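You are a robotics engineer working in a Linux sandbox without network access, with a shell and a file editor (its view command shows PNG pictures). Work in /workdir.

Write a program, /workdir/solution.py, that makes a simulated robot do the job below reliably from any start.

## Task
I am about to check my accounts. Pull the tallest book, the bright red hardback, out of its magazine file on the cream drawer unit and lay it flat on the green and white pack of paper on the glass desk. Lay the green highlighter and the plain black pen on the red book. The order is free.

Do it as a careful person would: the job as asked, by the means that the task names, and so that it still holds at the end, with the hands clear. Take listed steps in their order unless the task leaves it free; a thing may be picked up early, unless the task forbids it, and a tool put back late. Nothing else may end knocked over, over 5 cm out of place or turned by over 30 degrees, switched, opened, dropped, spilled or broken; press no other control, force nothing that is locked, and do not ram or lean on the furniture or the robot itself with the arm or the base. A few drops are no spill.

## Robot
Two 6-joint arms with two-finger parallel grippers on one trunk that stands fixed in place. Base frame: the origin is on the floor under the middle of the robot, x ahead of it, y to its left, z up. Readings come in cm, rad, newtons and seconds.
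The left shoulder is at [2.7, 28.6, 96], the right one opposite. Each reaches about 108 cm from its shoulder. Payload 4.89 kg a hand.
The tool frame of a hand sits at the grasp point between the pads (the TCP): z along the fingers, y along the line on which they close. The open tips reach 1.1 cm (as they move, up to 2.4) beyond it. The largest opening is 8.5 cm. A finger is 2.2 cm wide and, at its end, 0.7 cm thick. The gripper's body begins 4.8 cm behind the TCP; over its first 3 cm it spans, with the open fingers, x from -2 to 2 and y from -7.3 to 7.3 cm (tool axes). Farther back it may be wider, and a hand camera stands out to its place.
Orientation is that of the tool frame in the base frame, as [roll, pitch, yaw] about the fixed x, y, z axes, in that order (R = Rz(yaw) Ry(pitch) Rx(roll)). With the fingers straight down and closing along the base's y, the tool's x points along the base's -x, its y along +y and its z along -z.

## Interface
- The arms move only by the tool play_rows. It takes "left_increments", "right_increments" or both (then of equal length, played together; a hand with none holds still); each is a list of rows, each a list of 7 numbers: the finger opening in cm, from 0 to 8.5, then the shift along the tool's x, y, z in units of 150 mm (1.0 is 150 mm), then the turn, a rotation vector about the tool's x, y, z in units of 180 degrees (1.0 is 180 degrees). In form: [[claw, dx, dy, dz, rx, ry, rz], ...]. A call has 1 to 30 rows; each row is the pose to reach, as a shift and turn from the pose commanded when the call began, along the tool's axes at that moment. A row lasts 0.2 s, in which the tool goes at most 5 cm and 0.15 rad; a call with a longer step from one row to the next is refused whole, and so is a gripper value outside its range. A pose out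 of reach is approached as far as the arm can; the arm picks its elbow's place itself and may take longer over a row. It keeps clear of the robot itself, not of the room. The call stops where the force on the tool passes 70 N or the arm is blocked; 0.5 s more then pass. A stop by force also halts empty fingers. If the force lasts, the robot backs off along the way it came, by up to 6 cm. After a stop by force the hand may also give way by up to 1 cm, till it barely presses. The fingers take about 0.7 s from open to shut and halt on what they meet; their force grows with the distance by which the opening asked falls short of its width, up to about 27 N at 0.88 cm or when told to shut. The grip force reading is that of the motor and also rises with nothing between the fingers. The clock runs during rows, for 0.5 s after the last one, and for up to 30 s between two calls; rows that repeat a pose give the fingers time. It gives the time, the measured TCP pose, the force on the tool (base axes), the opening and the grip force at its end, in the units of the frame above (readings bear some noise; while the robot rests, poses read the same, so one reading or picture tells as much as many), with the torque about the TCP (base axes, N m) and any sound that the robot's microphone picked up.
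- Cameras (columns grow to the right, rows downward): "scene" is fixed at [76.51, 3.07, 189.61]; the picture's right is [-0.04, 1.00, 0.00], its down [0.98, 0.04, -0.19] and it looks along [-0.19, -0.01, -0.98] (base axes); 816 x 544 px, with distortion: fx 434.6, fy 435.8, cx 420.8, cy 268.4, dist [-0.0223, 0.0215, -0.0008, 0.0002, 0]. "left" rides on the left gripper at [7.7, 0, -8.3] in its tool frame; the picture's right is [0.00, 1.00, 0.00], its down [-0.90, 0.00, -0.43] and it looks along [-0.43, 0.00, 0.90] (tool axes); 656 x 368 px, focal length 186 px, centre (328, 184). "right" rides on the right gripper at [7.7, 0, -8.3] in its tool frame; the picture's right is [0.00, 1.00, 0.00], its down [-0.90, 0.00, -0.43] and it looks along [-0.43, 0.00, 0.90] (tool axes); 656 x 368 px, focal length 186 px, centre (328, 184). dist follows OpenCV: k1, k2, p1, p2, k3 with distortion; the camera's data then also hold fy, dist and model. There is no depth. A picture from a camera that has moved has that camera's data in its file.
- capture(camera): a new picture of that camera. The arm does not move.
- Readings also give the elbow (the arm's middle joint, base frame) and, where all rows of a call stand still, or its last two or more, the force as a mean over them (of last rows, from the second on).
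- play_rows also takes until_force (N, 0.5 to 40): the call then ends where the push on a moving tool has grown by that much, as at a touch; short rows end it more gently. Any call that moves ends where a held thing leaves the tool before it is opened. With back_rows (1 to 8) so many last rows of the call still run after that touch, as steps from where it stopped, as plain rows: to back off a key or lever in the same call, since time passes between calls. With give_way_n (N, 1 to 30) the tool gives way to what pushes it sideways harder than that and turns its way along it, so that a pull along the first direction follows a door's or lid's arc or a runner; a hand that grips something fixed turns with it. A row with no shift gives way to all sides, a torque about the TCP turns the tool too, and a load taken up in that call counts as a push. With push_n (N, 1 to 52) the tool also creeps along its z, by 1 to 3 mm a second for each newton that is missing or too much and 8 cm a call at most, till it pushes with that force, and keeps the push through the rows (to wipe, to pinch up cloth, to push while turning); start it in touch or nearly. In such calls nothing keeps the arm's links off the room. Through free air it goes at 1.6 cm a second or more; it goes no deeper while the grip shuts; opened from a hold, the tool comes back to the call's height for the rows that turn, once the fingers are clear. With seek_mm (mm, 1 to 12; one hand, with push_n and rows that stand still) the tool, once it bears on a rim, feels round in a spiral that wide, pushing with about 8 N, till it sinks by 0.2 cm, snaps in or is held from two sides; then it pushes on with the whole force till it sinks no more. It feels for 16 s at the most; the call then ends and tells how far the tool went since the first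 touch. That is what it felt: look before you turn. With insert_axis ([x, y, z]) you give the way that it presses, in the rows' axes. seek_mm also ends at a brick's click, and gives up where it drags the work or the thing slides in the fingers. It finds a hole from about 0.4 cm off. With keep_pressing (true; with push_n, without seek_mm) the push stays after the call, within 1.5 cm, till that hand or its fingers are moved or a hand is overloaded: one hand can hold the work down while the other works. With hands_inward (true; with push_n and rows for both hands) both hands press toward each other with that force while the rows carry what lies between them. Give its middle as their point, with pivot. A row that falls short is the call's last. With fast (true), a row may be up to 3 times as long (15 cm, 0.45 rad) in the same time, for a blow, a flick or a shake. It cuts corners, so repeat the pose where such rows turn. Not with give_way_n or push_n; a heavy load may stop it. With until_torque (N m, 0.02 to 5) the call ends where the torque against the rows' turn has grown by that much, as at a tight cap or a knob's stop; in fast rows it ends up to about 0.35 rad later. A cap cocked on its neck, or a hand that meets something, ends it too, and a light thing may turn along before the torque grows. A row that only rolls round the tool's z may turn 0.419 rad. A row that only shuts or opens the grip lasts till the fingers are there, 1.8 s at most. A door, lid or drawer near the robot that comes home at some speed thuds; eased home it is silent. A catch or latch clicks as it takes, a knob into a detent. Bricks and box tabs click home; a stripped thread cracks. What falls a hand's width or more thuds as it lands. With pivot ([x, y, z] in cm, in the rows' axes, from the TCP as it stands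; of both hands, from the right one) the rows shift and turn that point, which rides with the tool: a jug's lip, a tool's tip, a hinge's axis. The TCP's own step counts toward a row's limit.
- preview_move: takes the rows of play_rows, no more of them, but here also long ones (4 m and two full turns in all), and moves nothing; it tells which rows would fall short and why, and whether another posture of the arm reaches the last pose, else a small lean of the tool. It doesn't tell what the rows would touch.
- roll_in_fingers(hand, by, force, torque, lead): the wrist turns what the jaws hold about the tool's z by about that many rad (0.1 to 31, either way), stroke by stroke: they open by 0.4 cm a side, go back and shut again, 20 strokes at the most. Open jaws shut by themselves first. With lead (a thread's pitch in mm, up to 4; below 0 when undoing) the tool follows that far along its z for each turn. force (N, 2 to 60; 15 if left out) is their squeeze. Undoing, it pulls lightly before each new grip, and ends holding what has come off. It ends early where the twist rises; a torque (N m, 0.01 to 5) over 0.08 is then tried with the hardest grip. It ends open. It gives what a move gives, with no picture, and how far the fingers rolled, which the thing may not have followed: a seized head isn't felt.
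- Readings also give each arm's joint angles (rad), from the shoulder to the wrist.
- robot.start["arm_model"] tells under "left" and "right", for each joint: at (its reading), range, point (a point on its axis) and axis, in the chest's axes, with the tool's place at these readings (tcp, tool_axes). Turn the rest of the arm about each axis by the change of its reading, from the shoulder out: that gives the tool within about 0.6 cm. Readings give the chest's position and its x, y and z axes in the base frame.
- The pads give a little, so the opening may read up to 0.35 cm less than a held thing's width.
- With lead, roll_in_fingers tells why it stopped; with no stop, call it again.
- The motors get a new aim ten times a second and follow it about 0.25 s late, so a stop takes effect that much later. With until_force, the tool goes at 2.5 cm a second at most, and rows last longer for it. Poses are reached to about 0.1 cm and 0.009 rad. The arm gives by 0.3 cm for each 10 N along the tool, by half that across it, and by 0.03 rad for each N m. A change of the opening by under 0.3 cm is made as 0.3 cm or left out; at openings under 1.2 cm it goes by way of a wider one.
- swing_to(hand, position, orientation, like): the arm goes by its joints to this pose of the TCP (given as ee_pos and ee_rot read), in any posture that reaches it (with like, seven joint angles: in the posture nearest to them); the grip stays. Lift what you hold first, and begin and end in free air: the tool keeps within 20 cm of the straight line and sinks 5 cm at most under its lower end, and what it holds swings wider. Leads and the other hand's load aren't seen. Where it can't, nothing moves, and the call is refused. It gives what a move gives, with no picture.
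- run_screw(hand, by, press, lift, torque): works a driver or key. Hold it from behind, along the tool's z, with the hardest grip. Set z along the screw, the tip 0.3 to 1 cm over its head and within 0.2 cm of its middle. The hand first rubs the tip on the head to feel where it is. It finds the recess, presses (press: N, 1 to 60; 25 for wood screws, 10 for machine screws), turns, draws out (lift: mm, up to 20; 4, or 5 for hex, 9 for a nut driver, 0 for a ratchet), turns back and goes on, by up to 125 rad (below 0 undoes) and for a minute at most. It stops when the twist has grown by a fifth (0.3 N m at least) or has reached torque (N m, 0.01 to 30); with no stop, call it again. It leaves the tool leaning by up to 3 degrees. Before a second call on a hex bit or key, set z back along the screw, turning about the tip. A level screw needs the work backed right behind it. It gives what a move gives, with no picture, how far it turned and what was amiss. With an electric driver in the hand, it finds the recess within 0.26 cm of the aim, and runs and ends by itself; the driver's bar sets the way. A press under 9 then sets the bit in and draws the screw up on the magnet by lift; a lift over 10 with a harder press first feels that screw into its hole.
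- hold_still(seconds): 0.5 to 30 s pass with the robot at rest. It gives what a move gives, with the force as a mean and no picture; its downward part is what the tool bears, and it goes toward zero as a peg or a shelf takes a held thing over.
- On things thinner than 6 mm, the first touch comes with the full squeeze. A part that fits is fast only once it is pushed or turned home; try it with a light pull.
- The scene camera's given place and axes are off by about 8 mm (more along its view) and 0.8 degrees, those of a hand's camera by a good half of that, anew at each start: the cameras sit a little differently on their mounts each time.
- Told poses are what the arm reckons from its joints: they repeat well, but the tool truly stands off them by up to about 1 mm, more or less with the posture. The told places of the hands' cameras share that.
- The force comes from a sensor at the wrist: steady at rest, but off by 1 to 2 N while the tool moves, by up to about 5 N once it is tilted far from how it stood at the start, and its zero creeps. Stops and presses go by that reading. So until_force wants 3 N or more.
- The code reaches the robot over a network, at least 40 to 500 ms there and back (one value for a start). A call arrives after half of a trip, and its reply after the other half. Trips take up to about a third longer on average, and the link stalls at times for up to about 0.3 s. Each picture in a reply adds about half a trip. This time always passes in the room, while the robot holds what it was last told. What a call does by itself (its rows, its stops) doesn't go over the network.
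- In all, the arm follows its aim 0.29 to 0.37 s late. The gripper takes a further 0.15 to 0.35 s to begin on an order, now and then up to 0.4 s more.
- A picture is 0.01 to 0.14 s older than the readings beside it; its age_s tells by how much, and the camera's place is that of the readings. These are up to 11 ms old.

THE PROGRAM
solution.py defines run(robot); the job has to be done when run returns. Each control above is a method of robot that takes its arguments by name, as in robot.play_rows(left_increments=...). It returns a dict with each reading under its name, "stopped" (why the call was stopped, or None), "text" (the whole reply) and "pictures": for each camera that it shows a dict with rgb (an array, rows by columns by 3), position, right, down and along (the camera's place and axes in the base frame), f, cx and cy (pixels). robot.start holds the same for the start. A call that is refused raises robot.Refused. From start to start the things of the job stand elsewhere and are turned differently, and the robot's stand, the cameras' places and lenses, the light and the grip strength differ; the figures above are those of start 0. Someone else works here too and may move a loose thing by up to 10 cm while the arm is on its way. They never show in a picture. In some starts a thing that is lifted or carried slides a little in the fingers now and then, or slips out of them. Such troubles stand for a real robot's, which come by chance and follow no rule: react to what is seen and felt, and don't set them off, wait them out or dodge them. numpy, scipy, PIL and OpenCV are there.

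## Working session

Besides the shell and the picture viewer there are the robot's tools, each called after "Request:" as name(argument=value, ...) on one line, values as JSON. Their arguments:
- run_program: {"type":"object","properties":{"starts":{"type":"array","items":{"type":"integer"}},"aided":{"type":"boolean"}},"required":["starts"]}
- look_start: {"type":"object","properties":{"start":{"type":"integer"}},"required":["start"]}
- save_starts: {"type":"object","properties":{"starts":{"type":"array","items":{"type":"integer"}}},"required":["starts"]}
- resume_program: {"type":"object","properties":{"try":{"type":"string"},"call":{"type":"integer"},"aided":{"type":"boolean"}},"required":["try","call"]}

Start 0 reads:
time: 0.0
left_ee_pos: [43.43, 19.07, 122.81]
left_ee_rot: [3.142, 0.0, -3.141]
left_force: [0.0, 0.0, 0.0]
left_torque: [0.0, 0.0, 0.0]
left_finger_gap: 8.53
left_finger_force: 0.1
left_joint angles: [0.239, -0.15, 0.0, 1.489, 1.34, 1.571, 0.239]
left_elbow: [-0.32, 42.79, 138.01]
right_ee_pos: [36.26, -13.8, 125.86]
right_ee_rot: [3.14, -0.002, 3.14]
right_force: [0.0, 0.0, 0.0]
right_torque: [0.0, 0.0, 0.0]
right_finger_gap: 8.53
right_finger_force: 0.0
right_joint angles: [0.419, -0.192, 0.0, 1.442, 1.25, 1.567, 0.419]
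right_elbow: [-1.7, -44.6, 137.69]
chest position: [-0.01, 0.01, 96.0]
chest axes: [[1.0, 0.0, 0.0], [0.0, 1.0, 0.0], [0.0, 0.0, 1.0]]
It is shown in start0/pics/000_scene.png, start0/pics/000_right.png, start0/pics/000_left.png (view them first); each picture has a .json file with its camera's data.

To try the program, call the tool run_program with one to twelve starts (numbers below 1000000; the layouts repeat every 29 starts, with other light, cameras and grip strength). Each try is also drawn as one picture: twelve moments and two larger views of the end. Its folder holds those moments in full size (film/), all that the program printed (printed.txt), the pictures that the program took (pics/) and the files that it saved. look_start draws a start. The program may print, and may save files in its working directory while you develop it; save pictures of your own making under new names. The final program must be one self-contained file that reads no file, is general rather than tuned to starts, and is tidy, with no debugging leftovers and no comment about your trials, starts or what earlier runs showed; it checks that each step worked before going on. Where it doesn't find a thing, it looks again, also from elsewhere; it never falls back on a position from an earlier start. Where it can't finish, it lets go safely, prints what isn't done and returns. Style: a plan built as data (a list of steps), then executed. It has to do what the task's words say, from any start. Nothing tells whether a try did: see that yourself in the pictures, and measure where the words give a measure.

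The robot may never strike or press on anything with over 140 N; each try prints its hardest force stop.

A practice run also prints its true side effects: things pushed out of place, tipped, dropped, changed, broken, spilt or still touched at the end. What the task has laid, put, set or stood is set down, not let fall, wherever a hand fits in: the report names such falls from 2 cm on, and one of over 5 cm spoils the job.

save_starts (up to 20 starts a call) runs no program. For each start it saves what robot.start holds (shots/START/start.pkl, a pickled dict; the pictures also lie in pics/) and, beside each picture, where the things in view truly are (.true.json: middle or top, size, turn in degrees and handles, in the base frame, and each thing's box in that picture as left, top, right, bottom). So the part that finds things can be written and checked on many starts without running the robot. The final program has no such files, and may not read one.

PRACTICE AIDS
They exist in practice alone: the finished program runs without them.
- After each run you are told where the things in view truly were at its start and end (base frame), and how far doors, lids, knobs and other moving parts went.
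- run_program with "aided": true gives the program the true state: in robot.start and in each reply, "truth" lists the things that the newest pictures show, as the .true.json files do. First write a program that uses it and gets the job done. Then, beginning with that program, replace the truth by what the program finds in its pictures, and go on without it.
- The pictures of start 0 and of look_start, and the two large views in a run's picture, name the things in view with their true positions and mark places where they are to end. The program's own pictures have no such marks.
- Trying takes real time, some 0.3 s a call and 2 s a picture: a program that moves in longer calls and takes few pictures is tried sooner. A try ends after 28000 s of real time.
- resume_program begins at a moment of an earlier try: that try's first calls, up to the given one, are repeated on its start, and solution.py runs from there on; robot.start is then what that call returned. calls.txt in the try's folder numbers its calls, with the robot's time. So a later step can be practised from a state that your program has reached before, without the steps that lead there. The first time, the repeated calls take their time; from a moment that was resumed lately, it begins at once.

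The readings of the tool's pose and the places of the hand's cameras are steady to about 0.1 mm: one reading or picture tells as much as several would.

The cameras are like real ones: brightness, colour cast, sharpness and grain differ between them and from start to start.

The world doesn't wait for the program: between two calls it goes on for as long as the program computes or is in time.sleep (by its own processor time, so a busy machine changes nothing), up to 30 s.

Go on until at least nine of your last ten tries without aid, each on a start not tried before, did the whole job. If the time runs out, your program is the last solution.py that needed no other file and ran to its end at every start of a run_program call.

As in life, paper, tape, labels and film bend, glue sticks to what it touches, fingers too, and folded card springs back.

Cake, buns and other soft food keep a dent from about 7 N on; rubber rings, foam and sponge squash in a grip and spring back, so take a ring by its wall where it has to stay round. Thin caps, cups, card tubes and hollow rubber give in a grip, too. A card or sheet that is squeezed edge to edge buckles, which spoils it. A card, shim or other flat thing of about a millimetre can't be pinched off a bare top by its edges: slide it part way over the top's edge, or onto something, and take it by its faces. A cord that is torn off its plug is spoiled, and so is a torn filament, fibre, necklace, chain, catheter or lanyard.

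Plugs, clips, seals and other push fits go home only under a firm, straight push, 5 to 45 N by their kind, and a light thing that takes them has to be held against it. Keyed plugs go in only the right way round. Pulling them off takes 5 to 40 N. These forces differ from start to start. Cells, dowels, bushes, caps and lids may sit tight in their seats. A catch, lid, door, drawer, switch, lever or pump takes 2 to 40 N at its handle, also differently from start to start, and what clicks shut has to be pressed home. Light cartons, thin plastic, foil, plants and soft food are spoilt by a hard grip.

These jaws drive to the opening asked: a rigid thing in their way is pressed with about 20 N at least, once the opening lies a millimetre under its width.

```bash
cd /workdir; ls -laR . | head -50; cat start0/pics/*.json; nproc; free -g; python3 -V; pip list 2>/dev/null
```

```text
.:
total 16
drwxr-xr-x  4 agent agent 4096 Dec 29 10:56 .
drwxr-xr-x 22 root  root  4096 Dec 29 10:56 ..
drwxr-xr-x  2 agent agent 4096 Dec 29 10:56 pics
drwxr-xr-x  3 agent agent 4096 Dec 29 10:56 start0

./pics:
total 8
drwxr-xr-x 2 agent agent 4096 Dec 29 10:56 .
drwxr-xr-x 4 agent agent 4096 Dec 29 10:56 ..

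./start0:
total 12
drwxr-xr-x 3 agent agent 4096 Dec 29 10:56 .
drwxr-xr-x 4 agent agent 4096 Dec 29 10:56 ..
drwxr-xr-x 2 agent agent 4096 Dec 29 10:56 pics

./start0/pics:
total 1336
drwxr-xr-x 2 agent agent   4096 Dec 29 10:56 .
drwxr-xr-x 3 agent agent   4096 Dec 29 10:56 ..
-rw-r--r-- 1 agent agent    195 Jan  1  1970 000_left.json
-rw-r--r-- 1 agent agent 342908 Jan  1  1970 000_left.png
-rw-r--r-- 1 agent agent    192 Jan  1  1970 000_right.json
-rw-r--r-- 1 agent agent 373959 Jan  1  1970 000_right.png
-rw-r--r-- 1 agent agent    273 Jan  1  1970 000_scene.json
-rw-r--r-- 1 agent agent 624807 Jan  1  1970 000_scene.png
{"position": [35.76, 19.03, 131.08], "right": [0.0011, 1.0, -0.0008], "down": [0.9028, -0.0006, 0.4302], "along": [0.4302, -0.0011, -0.9028], "f": 186.1, "cx": 328.0, "cy": 184.0, "age_s": 0.029}{"position": [28.67, -13.82, 134.12], "right": [0.0023, 1.0, 0.0014], "down": [0.9033, -0.0027, 0.429], "along": [0.429, 0.0004, -0.9033], "f": 186.1, "cx": 328.0, "cy": 184.0, "age_s": 0.053}{"position": [76.51, 3.07, 189.61], "right": [-0.0439, 0.999, 0.0], "down": [0.9804, 0.0431, -0.1921], "along": [-0.1919, -0.0084, -0.9814], "f": 434.6, "cx": 420.8, "cy": 268.4, "fy": 435.8, "dist": [-0.0223, 0.0215, -0.0008, 0.0002, 0], "model": "radial", "age_s": 0.052}2
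               total        used        free      shared  buff/cache   available
Mem:               3           0           3           0           0           3
Swap:              0           0           0
Python 3.13.15
```

View /workdir/start0/pics/000_scene.png

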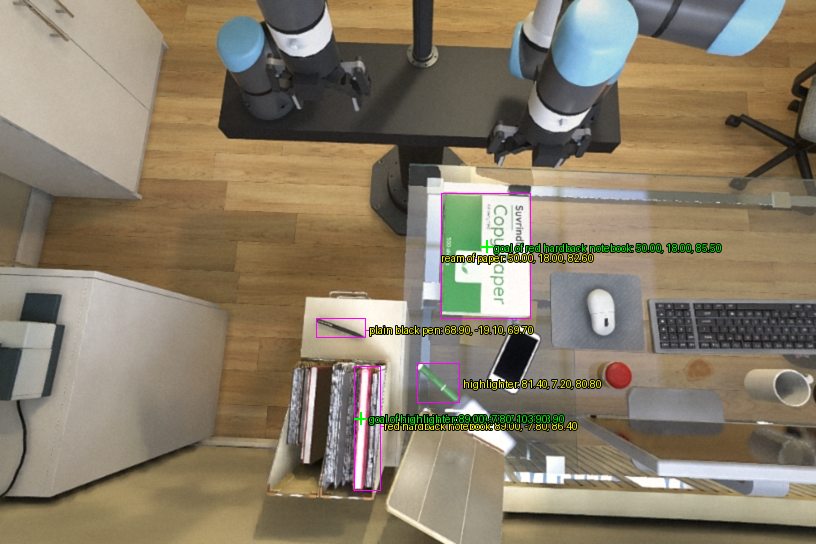

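View /workdir/start0/pics/000_right.png

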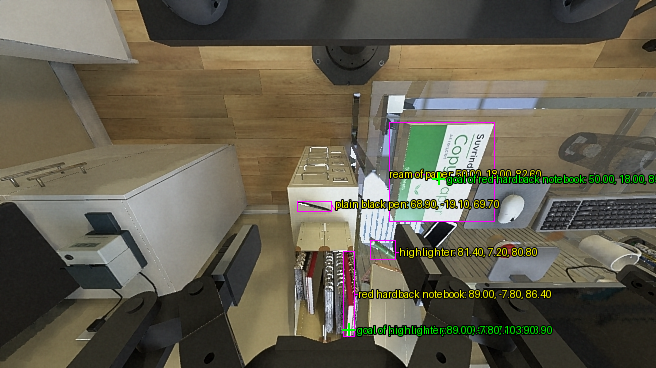

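View /workdir/start0/pics/000_left.png

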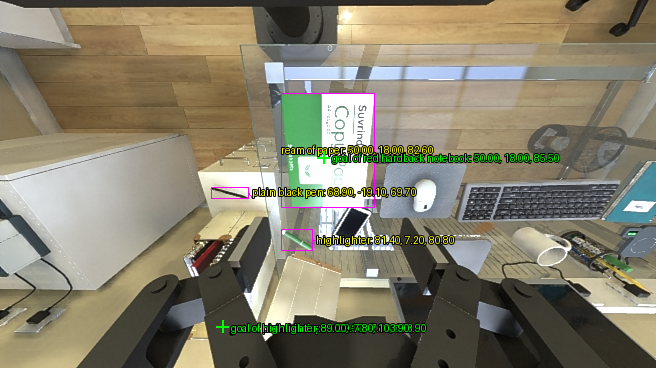

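Request:
save_starts(starts=[0,1,2,3,4,5,6,7,8,9,10,11,12,13,14,15,16,17,18,19])

```text
shots/0: start.pkl, pics/000_scene.true.json, pics/000_right.true.json, pics/000_left.true.json
shots/1: start.pkl, pics/000_scene.true.json, pics/000_right.true.json, pics/000_left.true.json
shots/2: start.pkl, pics/000_scene.true.json, pics/000_right.true.json, pics/000_left.true.json
shots/3: start.pkl, pics/000_scene.true.json, pics/000_right.true.json, pics/000_left.true.json
shots/4: start.pkl, pics/000_scene.true.json, pics/000_right.true.json, pics/000_left.true.json
shots/5: start.pkl, pics/000_scene.true.json, pics/000_right.true.json, pics/000_left.true.json
shots/6: start.pkl, pics/000_scene.true.json, pics/000_right.true.json, pics/000_left.true.json
shots/7: start.pkl, pics/000_scene.true.json, pics/000_right.true.json, pics/000_left.true.json
shots/8: start.pkl, pics/000_scene.true.json, pics/000_right.true.json, pics/000_left.true.json
shots/9: start.pkl, pics/000_scene.true.json, pics/000_right.true.json, pics/000_left.true.json
shots/10: start.pkl, pics/000_scene.true.json, pics/000_right.true.json, pics/000_left.true.json
shots/11: start.pkl, pics/000_scene.true.json, pics/000_right.true.json, pics/000_left.true.json
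shots/12: start.pkl, pics/000_scene.true.json, pics/000_right.true.json, pics/000_left.true.json
shots/13: start.pkl, pics/000_scene.true.json, pics/000_right.true.json, pics/000_left.true.json
shots/14: start.pkl, pics/000_scene.true.json, pics/000_right.true.json, pics/000_left.true.json
shots/15: start.pkl, pics/000_scene.true.json, pics/000_right.true.json, pics/000_left.true.json
shots/16: start.pkl, pics/000_scene.true.json, pics/000_right.true.json, pics/000_left.true.json
shots/17: start.pkl, pics/000_scene.true.json, pics/000_right.true.json, pics/000_left.true.json
shots/18: start.pkl, pics/000_scene.true.json, pics/000_right.true.json, pics/000_left.true.json
shots/19: start.pkl, pics/000_scene.true.json, pics/000_right.true.json, pics/000_left.true.json
```

```bash
cd /workdir; ls -R shots/0; cat shots/0/pics/000_scene.true.json; echo; python3 -c "
import pickle
d=pickle.load(open('shots/0/start.pkl','rb'))
for k,v in d.items():
    if k=='pictures':
        for c,p in v.items(): print(c,{a:(b if a!='rgb' else b.shape) for a,b in p.items()})
    else: print(k,':',v)
"; python3 -c "
import numpy, scipy, cv2, PIL; print(numpy.__version__, scipy.__version__, cv2.__version__, PIL.__version__)
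import matplotlib"
```

```text
shots/0:
pics
start.pkl

shots/0/pics:
000_left.json
000_left.png
000_left.true.json
000_right.json
000_right.png
000_right.true.json
000_scene.json
000_scene.png
000_scene.true.json
{"time_s": 0.0, "things": [{"name": "red hardback notebook", "centre": [89.0, -7.8, 86.4], "size": [21.7, 34.3, 1.6], "yaw": 0.0, "tilt": 90, "foot_top_z": [69.3, 103.6], "box": [354, 366, 380, 490]}, {"name": "ream of paper", "centre": [50.0, 18.0, 82.6], "size": [30.0, 21.2, 5.2], "yaw": 0.0, "tilt": 0, "foot_top_z": [80.0, 85.2], "box": [441, 193, 530, 318]}, {"name": "plain black pen", "centre": [68.9, -19.1, 69.7], "size": [14.2, 1.2, 1.4], "yaw": 73.0, "tilt": 0, "foot_top_z": [69.0, 70.3], "box": [316, 318, 365, 337]}, {"name": "highlighter", "centre": [81.4, 7.2, 80.8], "size": [12.2, 1.7, 1.7], "yaw": 51.0, "tilt": 0, "foot_top_z": [80.0, 81.7], "box": [417, 363, 459, 402]}]}
stopped : None
text : time: 0.0
left_ee_pos: [43.43, 19.07, 122.81]
left_ee_rot: [3.142, 0.0, -3.141]
left_force: [0.0, 0.0, 0.0]
left_torque: [0.0, 0.0, 0.0]
left_finger_gap: 8.53
left_finger_force: 0.1
left_joint angles: [0.239, -0.15, 0.0, 1.489, 1.34, 1.571, 0.239]
left_elbow: [-0.32, 42.79, 138.01]
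right_ee_pos: [36.26, -13.8, 125.86]
right_ee_rot: [3.14, -0.002, 3.14]
right_force: [0.0, 0.0, 0.0]
right_torque: [0.0, 0.0, 0.0]
right_finger_gap: 8.53
right_finger_force: 0.0
right_joint angles: [0.419, -0.192, 0.0, 1.442, 1.25, 1.567, 0.419]
right_elbow: [-1.7, -44.6, 137.69]
chest position: [-0.01, 0.01, 96.0]
chest axes: [[1.0, 0.0, 0.0], [0.0, 1.0, 0.0], [0.0, 0.0, 1.0]]
time : 0.0
left_ee_pos : [43.43, 19.07, 122.81]
left_ee_rot : [3.142, 0.0, -3.141]
left_force : [0.0, 0.0, 0.0]
left_torque : [0.0, 0.0, 0.0]
left_finger_gap : 8.53
left_finger_force : 0.1
left_joint angles : [0.239, -0.15, 0.0, 1.489, 1.34, 1.571, 0.239]
left_elbow : [-0.32, 42.79, 138.01]
right_ee_pos : [36.26, -13.8, 125.86]
right_ee_rot : [3.14, -0.002, 3.14]
right_force : [0.0, 0.0, 0.0]
right_torque : [0.0, 0.0, 0.0]
right_finger_gap : 8.53
right_finger_force : 0.0
right_joint angles : [0.419, -0.192, 0.0, 1.442, 1.25, 1.567, 0.419]
right_elbow : [-1.7, -44.6, 137.69]
chest position : [-0.01, 0.01, 96.0]
chest axes : [[1.0, 0.0, 0.0], [0.0, 1.0, 0.0], [0.0, 0.0, 1.0]]
scene {'position': array([ 76.51,   3.07, 189.61]), 'right': array([-0.0439,  0.999 ,  0.    ]), 'down': array([ 0.9804,  0.0431, -0.1921]), 'along': array([-0.1919, -0.0084, -0.9814]), 'f': 434.6, 'cx': 420.8, 'cy': 268.4, 'fy': 435.8, 'dist': array([-0.0223,  0.0215, -0.0008,  0.0002,  0.    ]), 'model': 'radial', 'age_s': 0.052, 'rgb': (544, 816, 3)}
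right {'position': array([ 28.67, -13.82, 134.12]), 'right': array([0.0023, 1.    , 0.0014]), 'down': array([ 0.9033, -0.0027,  0.429 ]), 'along': array([ 4.290e-01,  4.000e-04, -9.033e-01]), 'f': 186.1, 'cx': 328.0, 'cy': 184.0, 'age_s': 0.053, 'rgb': (368, 656, 3)}
left {'position': array([ 35.76,  19.03, 131.08]), 'right': array([ 1.1e-03,  1.0e+00, -8.0e-04]), 'down': array([ 9.028e-01, -6.000e-04,  4.302e-01]), 'along': array([ 0.4302, -0.0011, -0.9028]), 'f': 186.1, 'cx': 328.0, 'cy': 184.0, 'age_s': 0.029, 'rgb': (368, 656, 3)}
arm_model : {'left': {'at': [0.23963, -0.1501, 0.0, 1.48964, 1.33954, 1.57097, 0.23946], 'range': [[-2.96706, 2.96706], [-1.65806, 1.95477], [0.0, 0.0], [0.03491, 2.86234], [-1.15192, 4.76475], [-2.96706, 2.96706], [-3.05433, 3.05433]], 'point': [[6.0, 42.0, 0.0], [2.73, 28.59, 0.0], [2.73, 28.59, 0.0], [-0.34, 42.83, 42.02], [36.73, 33.77, 51.01], [33.72, 21.44, 51.01], [43.43, 19.06, 41.01]], 'axis': [[0.0, 0.0, -1.0], [0.2373, 0.9714, 0.0], [0.0, 0.0, 0.0], [0.2373, 0.9714, 0.0], [-0.2373, -0.9714, 0.0], [0.9714, -0.2373, 0.0], [-0.0001, -0.0002, 1.0]], 'slides': [False, False, False, False, False, False, False], 'tcp': [43.43, 19.07, 26.8], 'tool_axes': [[-1.0, 0.0002, -0.0001], [0.0002, 1.0, 0.0002], [0.0001, 0.0002, -1.0]]}, 'right': {'at': [0.41853, -0.19164, 0.0, 1.44182, 1.25, 1.56818, 0.41958], 'range': [[-2.96706, 2.96706], [-1.65806, 1.95477], [0.0, 0.0], [0.03491, 2.86234], [-1.15192, 4.76475], [-2.96706, 2.96706], [-3.05433, 3.05433]], 'point': [[6.0, -42.0, 0.0], [0.39, -29.39, 0.0], [0.39, -29.39, 0.0], [-1.68, -44.65, 41.72], [32.31, -29.53, 54.08], [27.15, -17.93, 54.08], [36.28, -13.84, 44.07]], 'axis': [[0.0, 0.0, 1.0], [-0.4063, 0.9137, 0.0], [0.0, 0.0, 0.0], [-0.4063, 0.9137, 0.0], [0.4063, -0.9137, 0.0], [-0.9137, -0.4063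, 0.0001], [-0.0012, 0.0024, -1.0]], 'slides': [False, False, False, False, False, False, False], 'tcp': [36.26, -13.81, 29.87], 'tool_axes': [[-1.0, 0.0012, 0.0012], [0.0012, 1.0, 0.0024], [-0.0012, 0.0024, -1.0]]}}
2.3.5 1.16.1 4.12.0 12.3.0Traceback (most recent call last):
  File "<string>", line 3, in <module>
    import matplotlib
ModuleNotFoundError: No module named 'matplotlib'
```

Request:
save_starts(starts=[20,21,22,23,24,25,26,27,28,29,30,31,32,33,34,35,36,37,38,39])

```text
shots/20: start.pkl, pics/000_scene.true.json, pics/000_right.true.json, pics/000_left.true.json
shots/21: start.pkl, pics/000_scene.true.json, pics/000_right.true.json, pics/000_left.true.json
shots/22: start.pkl, pics/000_scene.true.json, pics/000_right.true.json, pics/000_left.true.json
shots/23: start.pkl, pics/000_scene.true.json, pics/000_right.true.json, pics/000_left.true.json
shots/24: start.pkl, pics/000_scene.true.json, pics/000_right.true.json, pics/000_left.true.json
shots/25: start.pkl, pics/000_scene.true.json, pics/000_right.true.json, pics/000_left.true.json
shots/26: start.pkl, pics/000_scene.true.json, pics/000_right.true.json, pics/000_left.true.json
shots/27: start.pkl, pics/000_scene.true.json, pics/000_right.true.json, pics/000_left.true.json
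shots/28: start.pkl, pics/000_scene.true.json, pics/000_right.true.json, pics/000_left.true.json
shots/29: start.pkl, pics/000_scene.true.json, pics/000_right.true.json, pics/000_left.true.json
shots/30: start.pkl, pics/000_scene.true.json, pics/000_right.true.json, pics/000_left.true.json
shots/31: start.pkl, pics/000_scene.true.json, pics/000_right.true.json, pics/000_left.true.json
shots/32: start.pkl, pics/000_scene.true.json, pics/000_right.true.json, pics/000_left.true.json
shots/33: start.pkl, pics/000_scene.true.json, pics/000_right.true.json, pics/000_left.true.json
shots/34: start.pkl, pics/000_scene.true.json, pics/000_right.true.json, pics/000_left.true.json
shots/35: start.pkl, pics/000_scene.true.json, pics/000_right.true.json, pics/000_left.true.json
shots/36: start.pkl, pics/000_scene.true.json, pics/000_right.true.json, pics/000_left.true.json
shots/37: start.pkl, pics/000_scene.true.json, pics/000_right.true.json, pics/000_left.true.json
shots/38: start.pkl, pics/000_scene.true.json, pics/000_right.true.json, pics/000_left.true.json
shots/39: start.pkl, pics/000_scene.true.json, pics/000_right.true.json, pics/000_left.true.json
```

```bash
cd /workdir; cat > tab.py <<'E'
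import json,pickle,sys
for s in range(40):
    d=pickle.load(open(f'shots/{s}/start.pkl','rb'))
    t=json.load(open(f'shots/{s}/pics/000_scene.true.json'))['things']
    print(s, ' | '.join(f"{x['name'][:5]} {x['centre']} {x['yaw']} {x['tilt']}" for x in t), 'cam',d['pictures']['scene']['position'])
for s in range(0,40,4):
    d=pickle.load(open(f'shots/{s}/start.pkl','rb'))
    t=json.load(open(f'shots/{s}/pics/000_scene.true.json'))['things']
    print(s,[ (x['size'],x['foot_top_z']) for x in t], d['left_ee_pos'],d['right_ee_pos'],d['chest position'])
E
python3 tab.py
```

```text
0 red h [89.0, -7.8, 86.4] 0.0 90 | ream  [50.0, 18.0, 82.6] 0.0 0 | plain [68.9, -19.1, 69.7] 73.0 0 | highl [81.4, 7.2, 80.8] 51.0 0 cam [ 76.51   3.07 189.61]
1 red h [89.0, -2.8, 86.4] 0.0 90 | ream  [53.2, 13.9, 82.6] -90.0 0 | plain [65.3, -11.3, 69.7] 82.0 0 | highl [75.1, 7.3, 80.8] 158.0 0 cam [ 69.27  -3.03 186.35]
2 red h [89.0, -12.8, 86.4] 0.0 90 | ream  [52.3, 7.5, 82.6] -82.0 0 | plain [63.4, -16.7, 69.7] -65.0 0 | highl [73.0, -5.5, 80.8] 172.0 0 cam [ 77.18  -8.91 186.03]
3 red h [89.0, -7.8, 86.4] 0.0 90 | ream  [53.2, 17.9, 82.6] 92.0 0 | plain [66.5, -23.9, 69.7] 161.0 0 | highl [76.3, 8.1, 80.8] -88.0 0 cam [ 93.15 -18.59 181.72]
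4 red h [94.0, -2.8, 86.4] 0.0 90 | ream  [55.0, 23.0, 82.6] 0.0 0 | plain [70.9, -8.6, 69.7] -141.0 0 | highl [86.0, 7.4, 80.8] -72.0 0 cam [ 76.7   -4.11 188.07]
5 red h [94.0, -2.8, 86.4] 0.0 90 | ream  [55.0, 23.0, 82.6] 0.0 0 | plain [74.0, -12.9, 69.7] 157.0 0 | highl [82.7, 14.5, 80.8] 117.0 0 cam [ 76.52   3.32 223.86]
6 red h [94.0, -12.8, 86.4] 0.0 90 | ream  [55.0, 13.0, 82.6] 0.0 0 | plain [72.5, -12.6, 69.7] -82.0 0 | highl [81.4, -2.9, 80.8] 121.0 0 | compu [68.0, 42.0, 82.2] -82.0 0 cam [ 62.95 -34.33 185.37]
7 red h [94.0, -12.8, 86.4] 0.0 90 | ream  [56.5, 11.5, 82.6] 91.0 0 | plain [71.8, -20.7, 69.7] -56.0 0 | highl [80.6, 2.4, 80.8] 16.0 0 cam [ 32.58   4.29 181.43]
8 red h [89.0, -7.8, 86.4] 0.0 90 | ream  [50.0, 18.0, 82.6] 0.0 0 | plain [66.2, -11.6, 69.7] 37.0 0 | highl [74.3, 2.7, 80.8] 151.0 0 cam [ 94.28   7.81 184.37]
9 red h [89.0, -7.8, 86.4] 0.0 90 | ream  [50.0, 6.3, 82.6] 179.0 0 | plain [70.6, -7.5, 69.7] -87.0 0 | highl [81.1, 11.1, 80.8] -104.0 0 cam [ 70.21  11.47 186.81]
10 red h [94.0, -12.8, 86.4] 0.0 90 | ream  [55.0, 13.0, 82.6] 0.0 0 | plain [72.9, -11.3, 69.7] -143.0 0 | highl [71.0, -3.5, 80.8] 142.0 0 cam [ 36.91 -40.29 216.53]
11 red h [89.0, -12.8, 86.4] 0.0 90 | ream  [50.0, 13.0, 82.6] 0.0 0 | plain [67.1, -13.1, 69.7] 93.0 0 | highl [64.0, -4.7, 80.8] -20.0 0 cam [ 68.77  -8.21 189.69]
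12 red h [89.0, -12.8, 86.4] 0.0 90 | ream  [52.0, 9.5, 82.6] -84.0 0 | plain [66.1, -18.2, 69.7] 160.0 0 | highl [73.1, 5.3, 80.8] 63.0 0 cam [ 90.71  -6.56 182.77]
13 red h [89.0, -7.8, 86.4] 0.0 90 | ream  [49.3, 13.3, 82.6] 92.0 0 | plain [67.7, -22.5, 69.7] 121.0 0 | highl [71.5, 11.0, 80.8] 122.0 0 cam [ 72.38  -0.81 189.39]
14 red h [89.0, -7.8, 86.4] 0.0 90 | ream  [50.0, 18.0, 82.6] 0.0 0 | plain [64.2, -7.5, 69.7] -107.0 0 | highl [73.0, 11.8, 80.8] -22.0 0 cam [ 63.37  -1.37 188.47]
15 red h [89.0, -7.8, 86.4] 0.0 90 | ream  [49.5, 10.5, 82.6] 73.0 0 | plain [73.1, -10.5, 69.7] 82.0 0 | highl [78.6, 12.3, 80.8] -175.0 0 cam [ 73.35   0.47 187.86]
16 red h [94.0, -7.8, 86.4] 0.0 90 | ream  [55.0, 18.0, 82.6] 0.0 0 | plain [73.4, -10.2, 69.7] 65.0 0 | highl [75.6, 2.4, 80.8] -20.0 0 cam [ 66.61  -4.86 188.55]
17 red h [89.0, -7.8, 86.4] 0.0 90 | ream  [50.0, 18.0, 82.6] 0.0 0 | plain [69.1, -8.0, 69.7] 30.0 0 | highl [68.0, 0.9, 80.8] 23.0 0 cam [ 72.7   -5.97 188.  ]
18 red h [89.0, -7.8, 86.4] 0.0 90 | ream  [49.4, 14.2, 82.6] -100.0 0 | plain [71.5, -7.5, 69.7] -91.0 0 | highl [75.1, 10.4, 80.8] -160.0 0 cam [ 61.9  -18.18 184.08]
19 red h [94.0, -12.8, 86.4] 0.0 90 | ream  [55.0, 13.0, 82.6] 0.0 0 | plain [76.2, -25.3, 69.7] 58.0 0 | highl [88.9, -0.1, 80.8] -108.0 0 cam [ 87.36 -19.37 187.95]
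20 red h [89.0, -12.8, 86.4] 0.0 90 | ream  [51.0, 9.9, 82.6] -101.0 0 | plain [70.4, -18.5, 69.7] 98.0 0 | highl [75.4, 5.6, 80.8] 151.0 0 cam [ 77.97 -30.87 218.99]
21 red h [89.0, -2.8, 86.4] 0.0 90 | ream  [50.0, 23.0, 82.6] 0.0 0 | plain [66.0, -16.1, 69.7] 116.0 0 | highl [79.9, 18.2, 80.8] 14.0 0 cam [ 70.46  -2.94 190.01]
22 red h [89.0, -7.8, 86.4] 0.0 90 | ream  [50.0, 18.0, 82.6] 0.0 0 | plain [68.2, -21.7, 69.7] -96.0 0 | highl [73.4, 2.8, 80.8] -107.0 0 cam [ 61.72 -18.3  189.6 ]
23 red h [89.0, -7.8, 86.4] 0.0 90 | ream  [52.7, 10.5, 82.6] -92.0 0 | plain [67.6, -26.3, 69.7] -16.0 0 | highl [69.7, 8.1, 80.8] -114.0 0 cam [ 29.85  -1.72 181.58]
24 red h [89.0, -7.8, 86.4] 0.0 90 | ream  [51.7, 10.0, 82.6] -84.0 0 | plain [66.1, -23.8, 69.7] -176.0 0 | highl [68.0, 9.4, 80.8] 89.0 0 cam [ 67.24   6.52 187.72]
25 red h [94.0, -12.8, 86.4] 0.0 90 | ream  [55.0, 13.0, 82.6] 0.0 0 | plain [68.2, -16.2, 69.7] -119.0 0 | highl [79.7, -1.0, 80.8] 69.0 0 cam [ 67.81 -25.32 187.89]
26 red h [89.0, -2.8, 86.4] 0.0 90 | ream  [50.0, 23.0, 82.6] 0.0 0 | plain [68.8, -15.5, 69.7] -126.0 0 | highl [73.9, 14.0, 80.8] -139.0 0 cam [ 81.97  -1.59 187.74]
27 red h [89.0, -7.8, 86.4] 0.0 90 | ream  [50.0, 18.0, 82.6] 0.0 0 | plain [69.0, -19.1, 69.7] -151.0 0 | highl [76.1, 14.1, 80.8] 10.0 0 cam [ 67.6  -14.74 188.16]
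28 red h [89.0, -2.8, 86.4] 0.0 90 | ream  [50.0, 23.0, 82.6] 0.0 0 | plain [67.4, -7.4, 69.7] -33.0 0 | highl [79.0, 13.5, 80.8] 52.0 0 cam [ 68.65  10.34 188.87]
29 red h [89.0, -7.8, 86.4] 0.0 90 | ream  [50.0, 18.0, 82.6] 0.0 0 | plain [68.9, -19.1, 69.7] 73.0 0 | highl [81.4, 7.2, 80.8] 51.0 0 cam [ 74.2   -2.47 189.87]
30 red h [89.0, -2.8, 86.4] 0.0 90 | ream  [53.2, 13.9, 82.6] -90.0 0 | plain [65.3, -11.3, 69.7] 82.0 0 | highl [75.1, 7.3, 80.8] 158.0 0 cam [ 44.11  -4.32 184.31]
31 red h [89.0, -12.8, 86.4] 0.0 90 | ream  [52.3, 7.5, 82.6] -82.0 0 | plain [63.4, -16.7, 69.7] -65.0 0 | highl [73.0, -5.5, 80.8] 172.0 0 cam [ 70.41  -4.47 187.15]
32 red h [89.0, -7.8, 86.4] 0.0 90 | ream  [53.2, 17.9, 82.6] 92.0 0 | plain [66.5, -23.9, 69.7] 161.0 0 | highl [76.3, 8.1, 80.8] -88.0 0 | compu [63.0, 47.0, 82.2] -82.0 0 cam [ 73.14  -0.96 188.27]
33 red h [94.0, -2.8, 86.4] 0.0 90 | ream  [55.0, 23.0, 82.6] 0.0 0 | plain [70.9, -8.6, 69.7] -141.0 0 | highl [86.0, 7.4, 80.8] -72.0 0 cam [ 68.3   -7.89 187.73]
34 red h [94.0, -2.8, 86.4] 0.0 90 | ream  [55.0, 23.0, 82.6] 0.0 0 | plain [74.0, -12.9, 69.7] 157.0 0 | highl [82.7, 14.5, 80.8] 117.0 0 cam [ 86.23  10.33 223.75]
35 red h [94.0, -12.8, 86.4] 0.0 90 | ream  [55.0, 13.0, 82.6] 0.0 0 | plain [72.5, -12.6, 69.7] -82.0 0 | highl [81.4, -2.9, 80.8] 121.0 0 cam [ 89.5   -8.82 188.01]
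36 red h [94.0, -12.8, 86.4] 0.0 90 | ream  [56.5, 11.5, 82.6] 91.0 0 | plain [71.8, -20.7, 69.7] -56.0 0 | highl [80.6, 2.4, 80.8] 16.0 0 cam [ 79.53  -2.22 188.08]
37 red h [89.0, -7.8, 86.4] 0.0 90 | ream  [50.0, 18.0, 82.6] 0.0 0 | plain [66.2, -11.6, 69.7] 37.0 0 | highl [74.3, 2.7, 80.8] 151.0 0 cam [ 69.97   4.   189.1 ]
38 red h [89.0, -7.8, 86.4] 0.0 90 | ream  [50.0, 6.3, 82.6] 179.0 0 | plain [70.6, -7.5, 69.7] -87.0 0 | highl [81.1, 11.1, 80.8] -104.0 0 cam [ 79.77  -5.11 186.56]
39 red h [94.0, -12.8, 86.4] 0.0 90 | ream  [55.0, 13.0, 82.6] 0.0 0 | plain [72.9, -11.3, 69.7] -143.0 0 | highl [71.0, -3.5, 80.8] 142.0 0 cam [ 65.8  -28.84 183.94]
0 [([21.7, 34.3, 1.6], [69.3, 103.6]), ([30.0, 21.2, 5.2], [80.0, 85.2]), ([14.2, 1.2, 1.4], [69.0, 70.3]), ([12.2, 1.7, 1.7], [80.0, 81.7])] [43.43, 19.07, 122.81] [36.26, -13.8, 125.86] [-0.01, 0.01, 96.0]
4 [([21.7, 34.3, 1.6], [69.3, 103.6]), ([30.0, 21.2, 5.2], [80.0, 85.2]), ([14.2, 1.2, 1.4], [69.0, 70.3]), ([12.2, 1.7, 1.7], [80.0, 81.7])] [42.58, 20.88, 124.06] [53.53, -16.64, 118.58] [0.0, 0.01, 96.01]
8 [([21.7, 34.3, 1.6], [69.3, 103.6]), ([30.0, 21.2, 5.2], [80.0, 85.2]), ([14.2, 1.2, 1.4], [69.0, 70.3]), ([12.2, 1.7, 1.7], [80.0, 81.7])] [43.51, 18.96, 124.08] [50.53, -24.22, 122.98] [-0.01, 0.01, 96.01]
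12 [([21.7, 34.3, 1.6], [69.3, 103.6]), ([30.0, 21.2, 5.2], [80.0, 85.2]), ([14.2, 1.2, 1.4], [69.0, 70.3]), ([12.2, 1.7, 1.7], [80.0, 81.7])] [44.8, 15.73, 124.95] [42.34, -21.36, 127.86] [-0.0, 0.01, 96.01]
16 [([21.7, 34.3, 1.6], [69.3, 103.6]), ([30.0, 21.2, 5.2], [80.0, 85.2]), ([14.2, 1.2, 1.4], [69.0, 70.3]), ([12.2, 1.7, 1.7], [80.0, 81.7])] [52.84, 18.7, 118.57] [44.26, -17.1, 125.08] [-0.02, 0.02, 95.99]
20 [([21.7, 34.3, 1.6], [69.3, 103.6]), ([30.0, 21.2, 5.2], [80.0, 85.2]), ([14.2, 1.2, 1.4], [69.0, 70.3]), ([12.2, 1.7, 1.7], [80.0, 81.7])] [44.46, 16.51, 125.06] [48.7, -27.79, 122.94] [-0.0, 0.01, 96.01]
24 [([21.7, 34.3, 1.6], [69.3, 103.6]), ([30.0, 21.2, 5.2], [80.0, 85.2]), ([14.2, 1.2, 1.4], [69.0, 70.3]), ([12.2, 1.7, 1.7], [80.0, 81.7])] [45.8, 12.31, 119.36] [43.8, -18.35, 123.38] [-0.0, -0.0, 96.0]
28 [([21.7, 34.3, 1.6], [69.3, 103.6]), ([30.0, 21.2, 5.2], [80.0, 85.2]), ([14.2, 1.2, 1.4], [69.0, 70.3]), ([12.2, 1.7, 1.7], [80.0, 81.7])] [41.53, 22.98, 127.76] [44.88, -15.43, 120.69] [0.01, -0.01, 96.0]
32 [([21.7, 34.3, 1.6], [69.3, 103.6]), ([30.0, 21.2, 5.2], [80.0, 85.2]), ([14.2, 1.2, 1.4], [69.0, 70.3]), ([12.2, 1.7, 1.7], [80.0, 81.7]), ([6.3, 11.2, 3.8], [80.3, 84.1])] [50.52, 24.34, 118.78] [49.42, -26.4, 121.88] [0.01, -0.01, 96.01]
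36 [([21.7, 34.3, 1.6], [69.3, 103.6]), ([30.0, 21.2, 5.2], [80.0, 85.2]), ([14.2, 1.2, 1.4], [69.0, 70.3]), ([12.2, 1.7, 1.7], [80.0, 81.7])] [53.59, 16.41, 117.96] [49.74, -25.83, 122.4] [-0.01, 0.0, 96.01]
```

```bash
cd /workdir; mkdir -p v; cat > mont.py <<'E'
import pickle,numpy as np,cv2,sys
def load(s): return pickle.load(open(f'shots/{s}/start.pkl','rb'))
for k,rng in enumerate([range(0,6),range(6,12),range(12,18),range(18,24)]):
    ims=[]
    for s in rng:
        im=load(s)['pictures']['scene']['rgb'][:,:,::-1].copy()
        im=cv2.resize(im,(816,544))
        cv2.putText(im,str(s),(10,30),0,1,(0,0,255),2); ims.append(im)
    M=np.vstack([np.hstack(ims[i:i+2]) for i in range(0,6,2)])
    cv2.imwrite(f'v/m{k}.jpg',M,[1,90])
d=load(0)
im=d['pictures']['scene']['rgb'][:,:,::-1]
cv2.imwrite('v/z0.png',cv2.resize(im[270:530,250:560],None,fx=4,fy=4,interpolation=cv2.INTER_CUBIC))
im=d['pictures']['right']['rgb'][:,:,::-1]
cv2.imwrite('v/z1.png',cv2.resize(im[120:368,230:520],None,fx=4,fy=4,interpolation=cv2.INTER_CUBIC))
E
python3 mont.py
```

```text
(no output)
```

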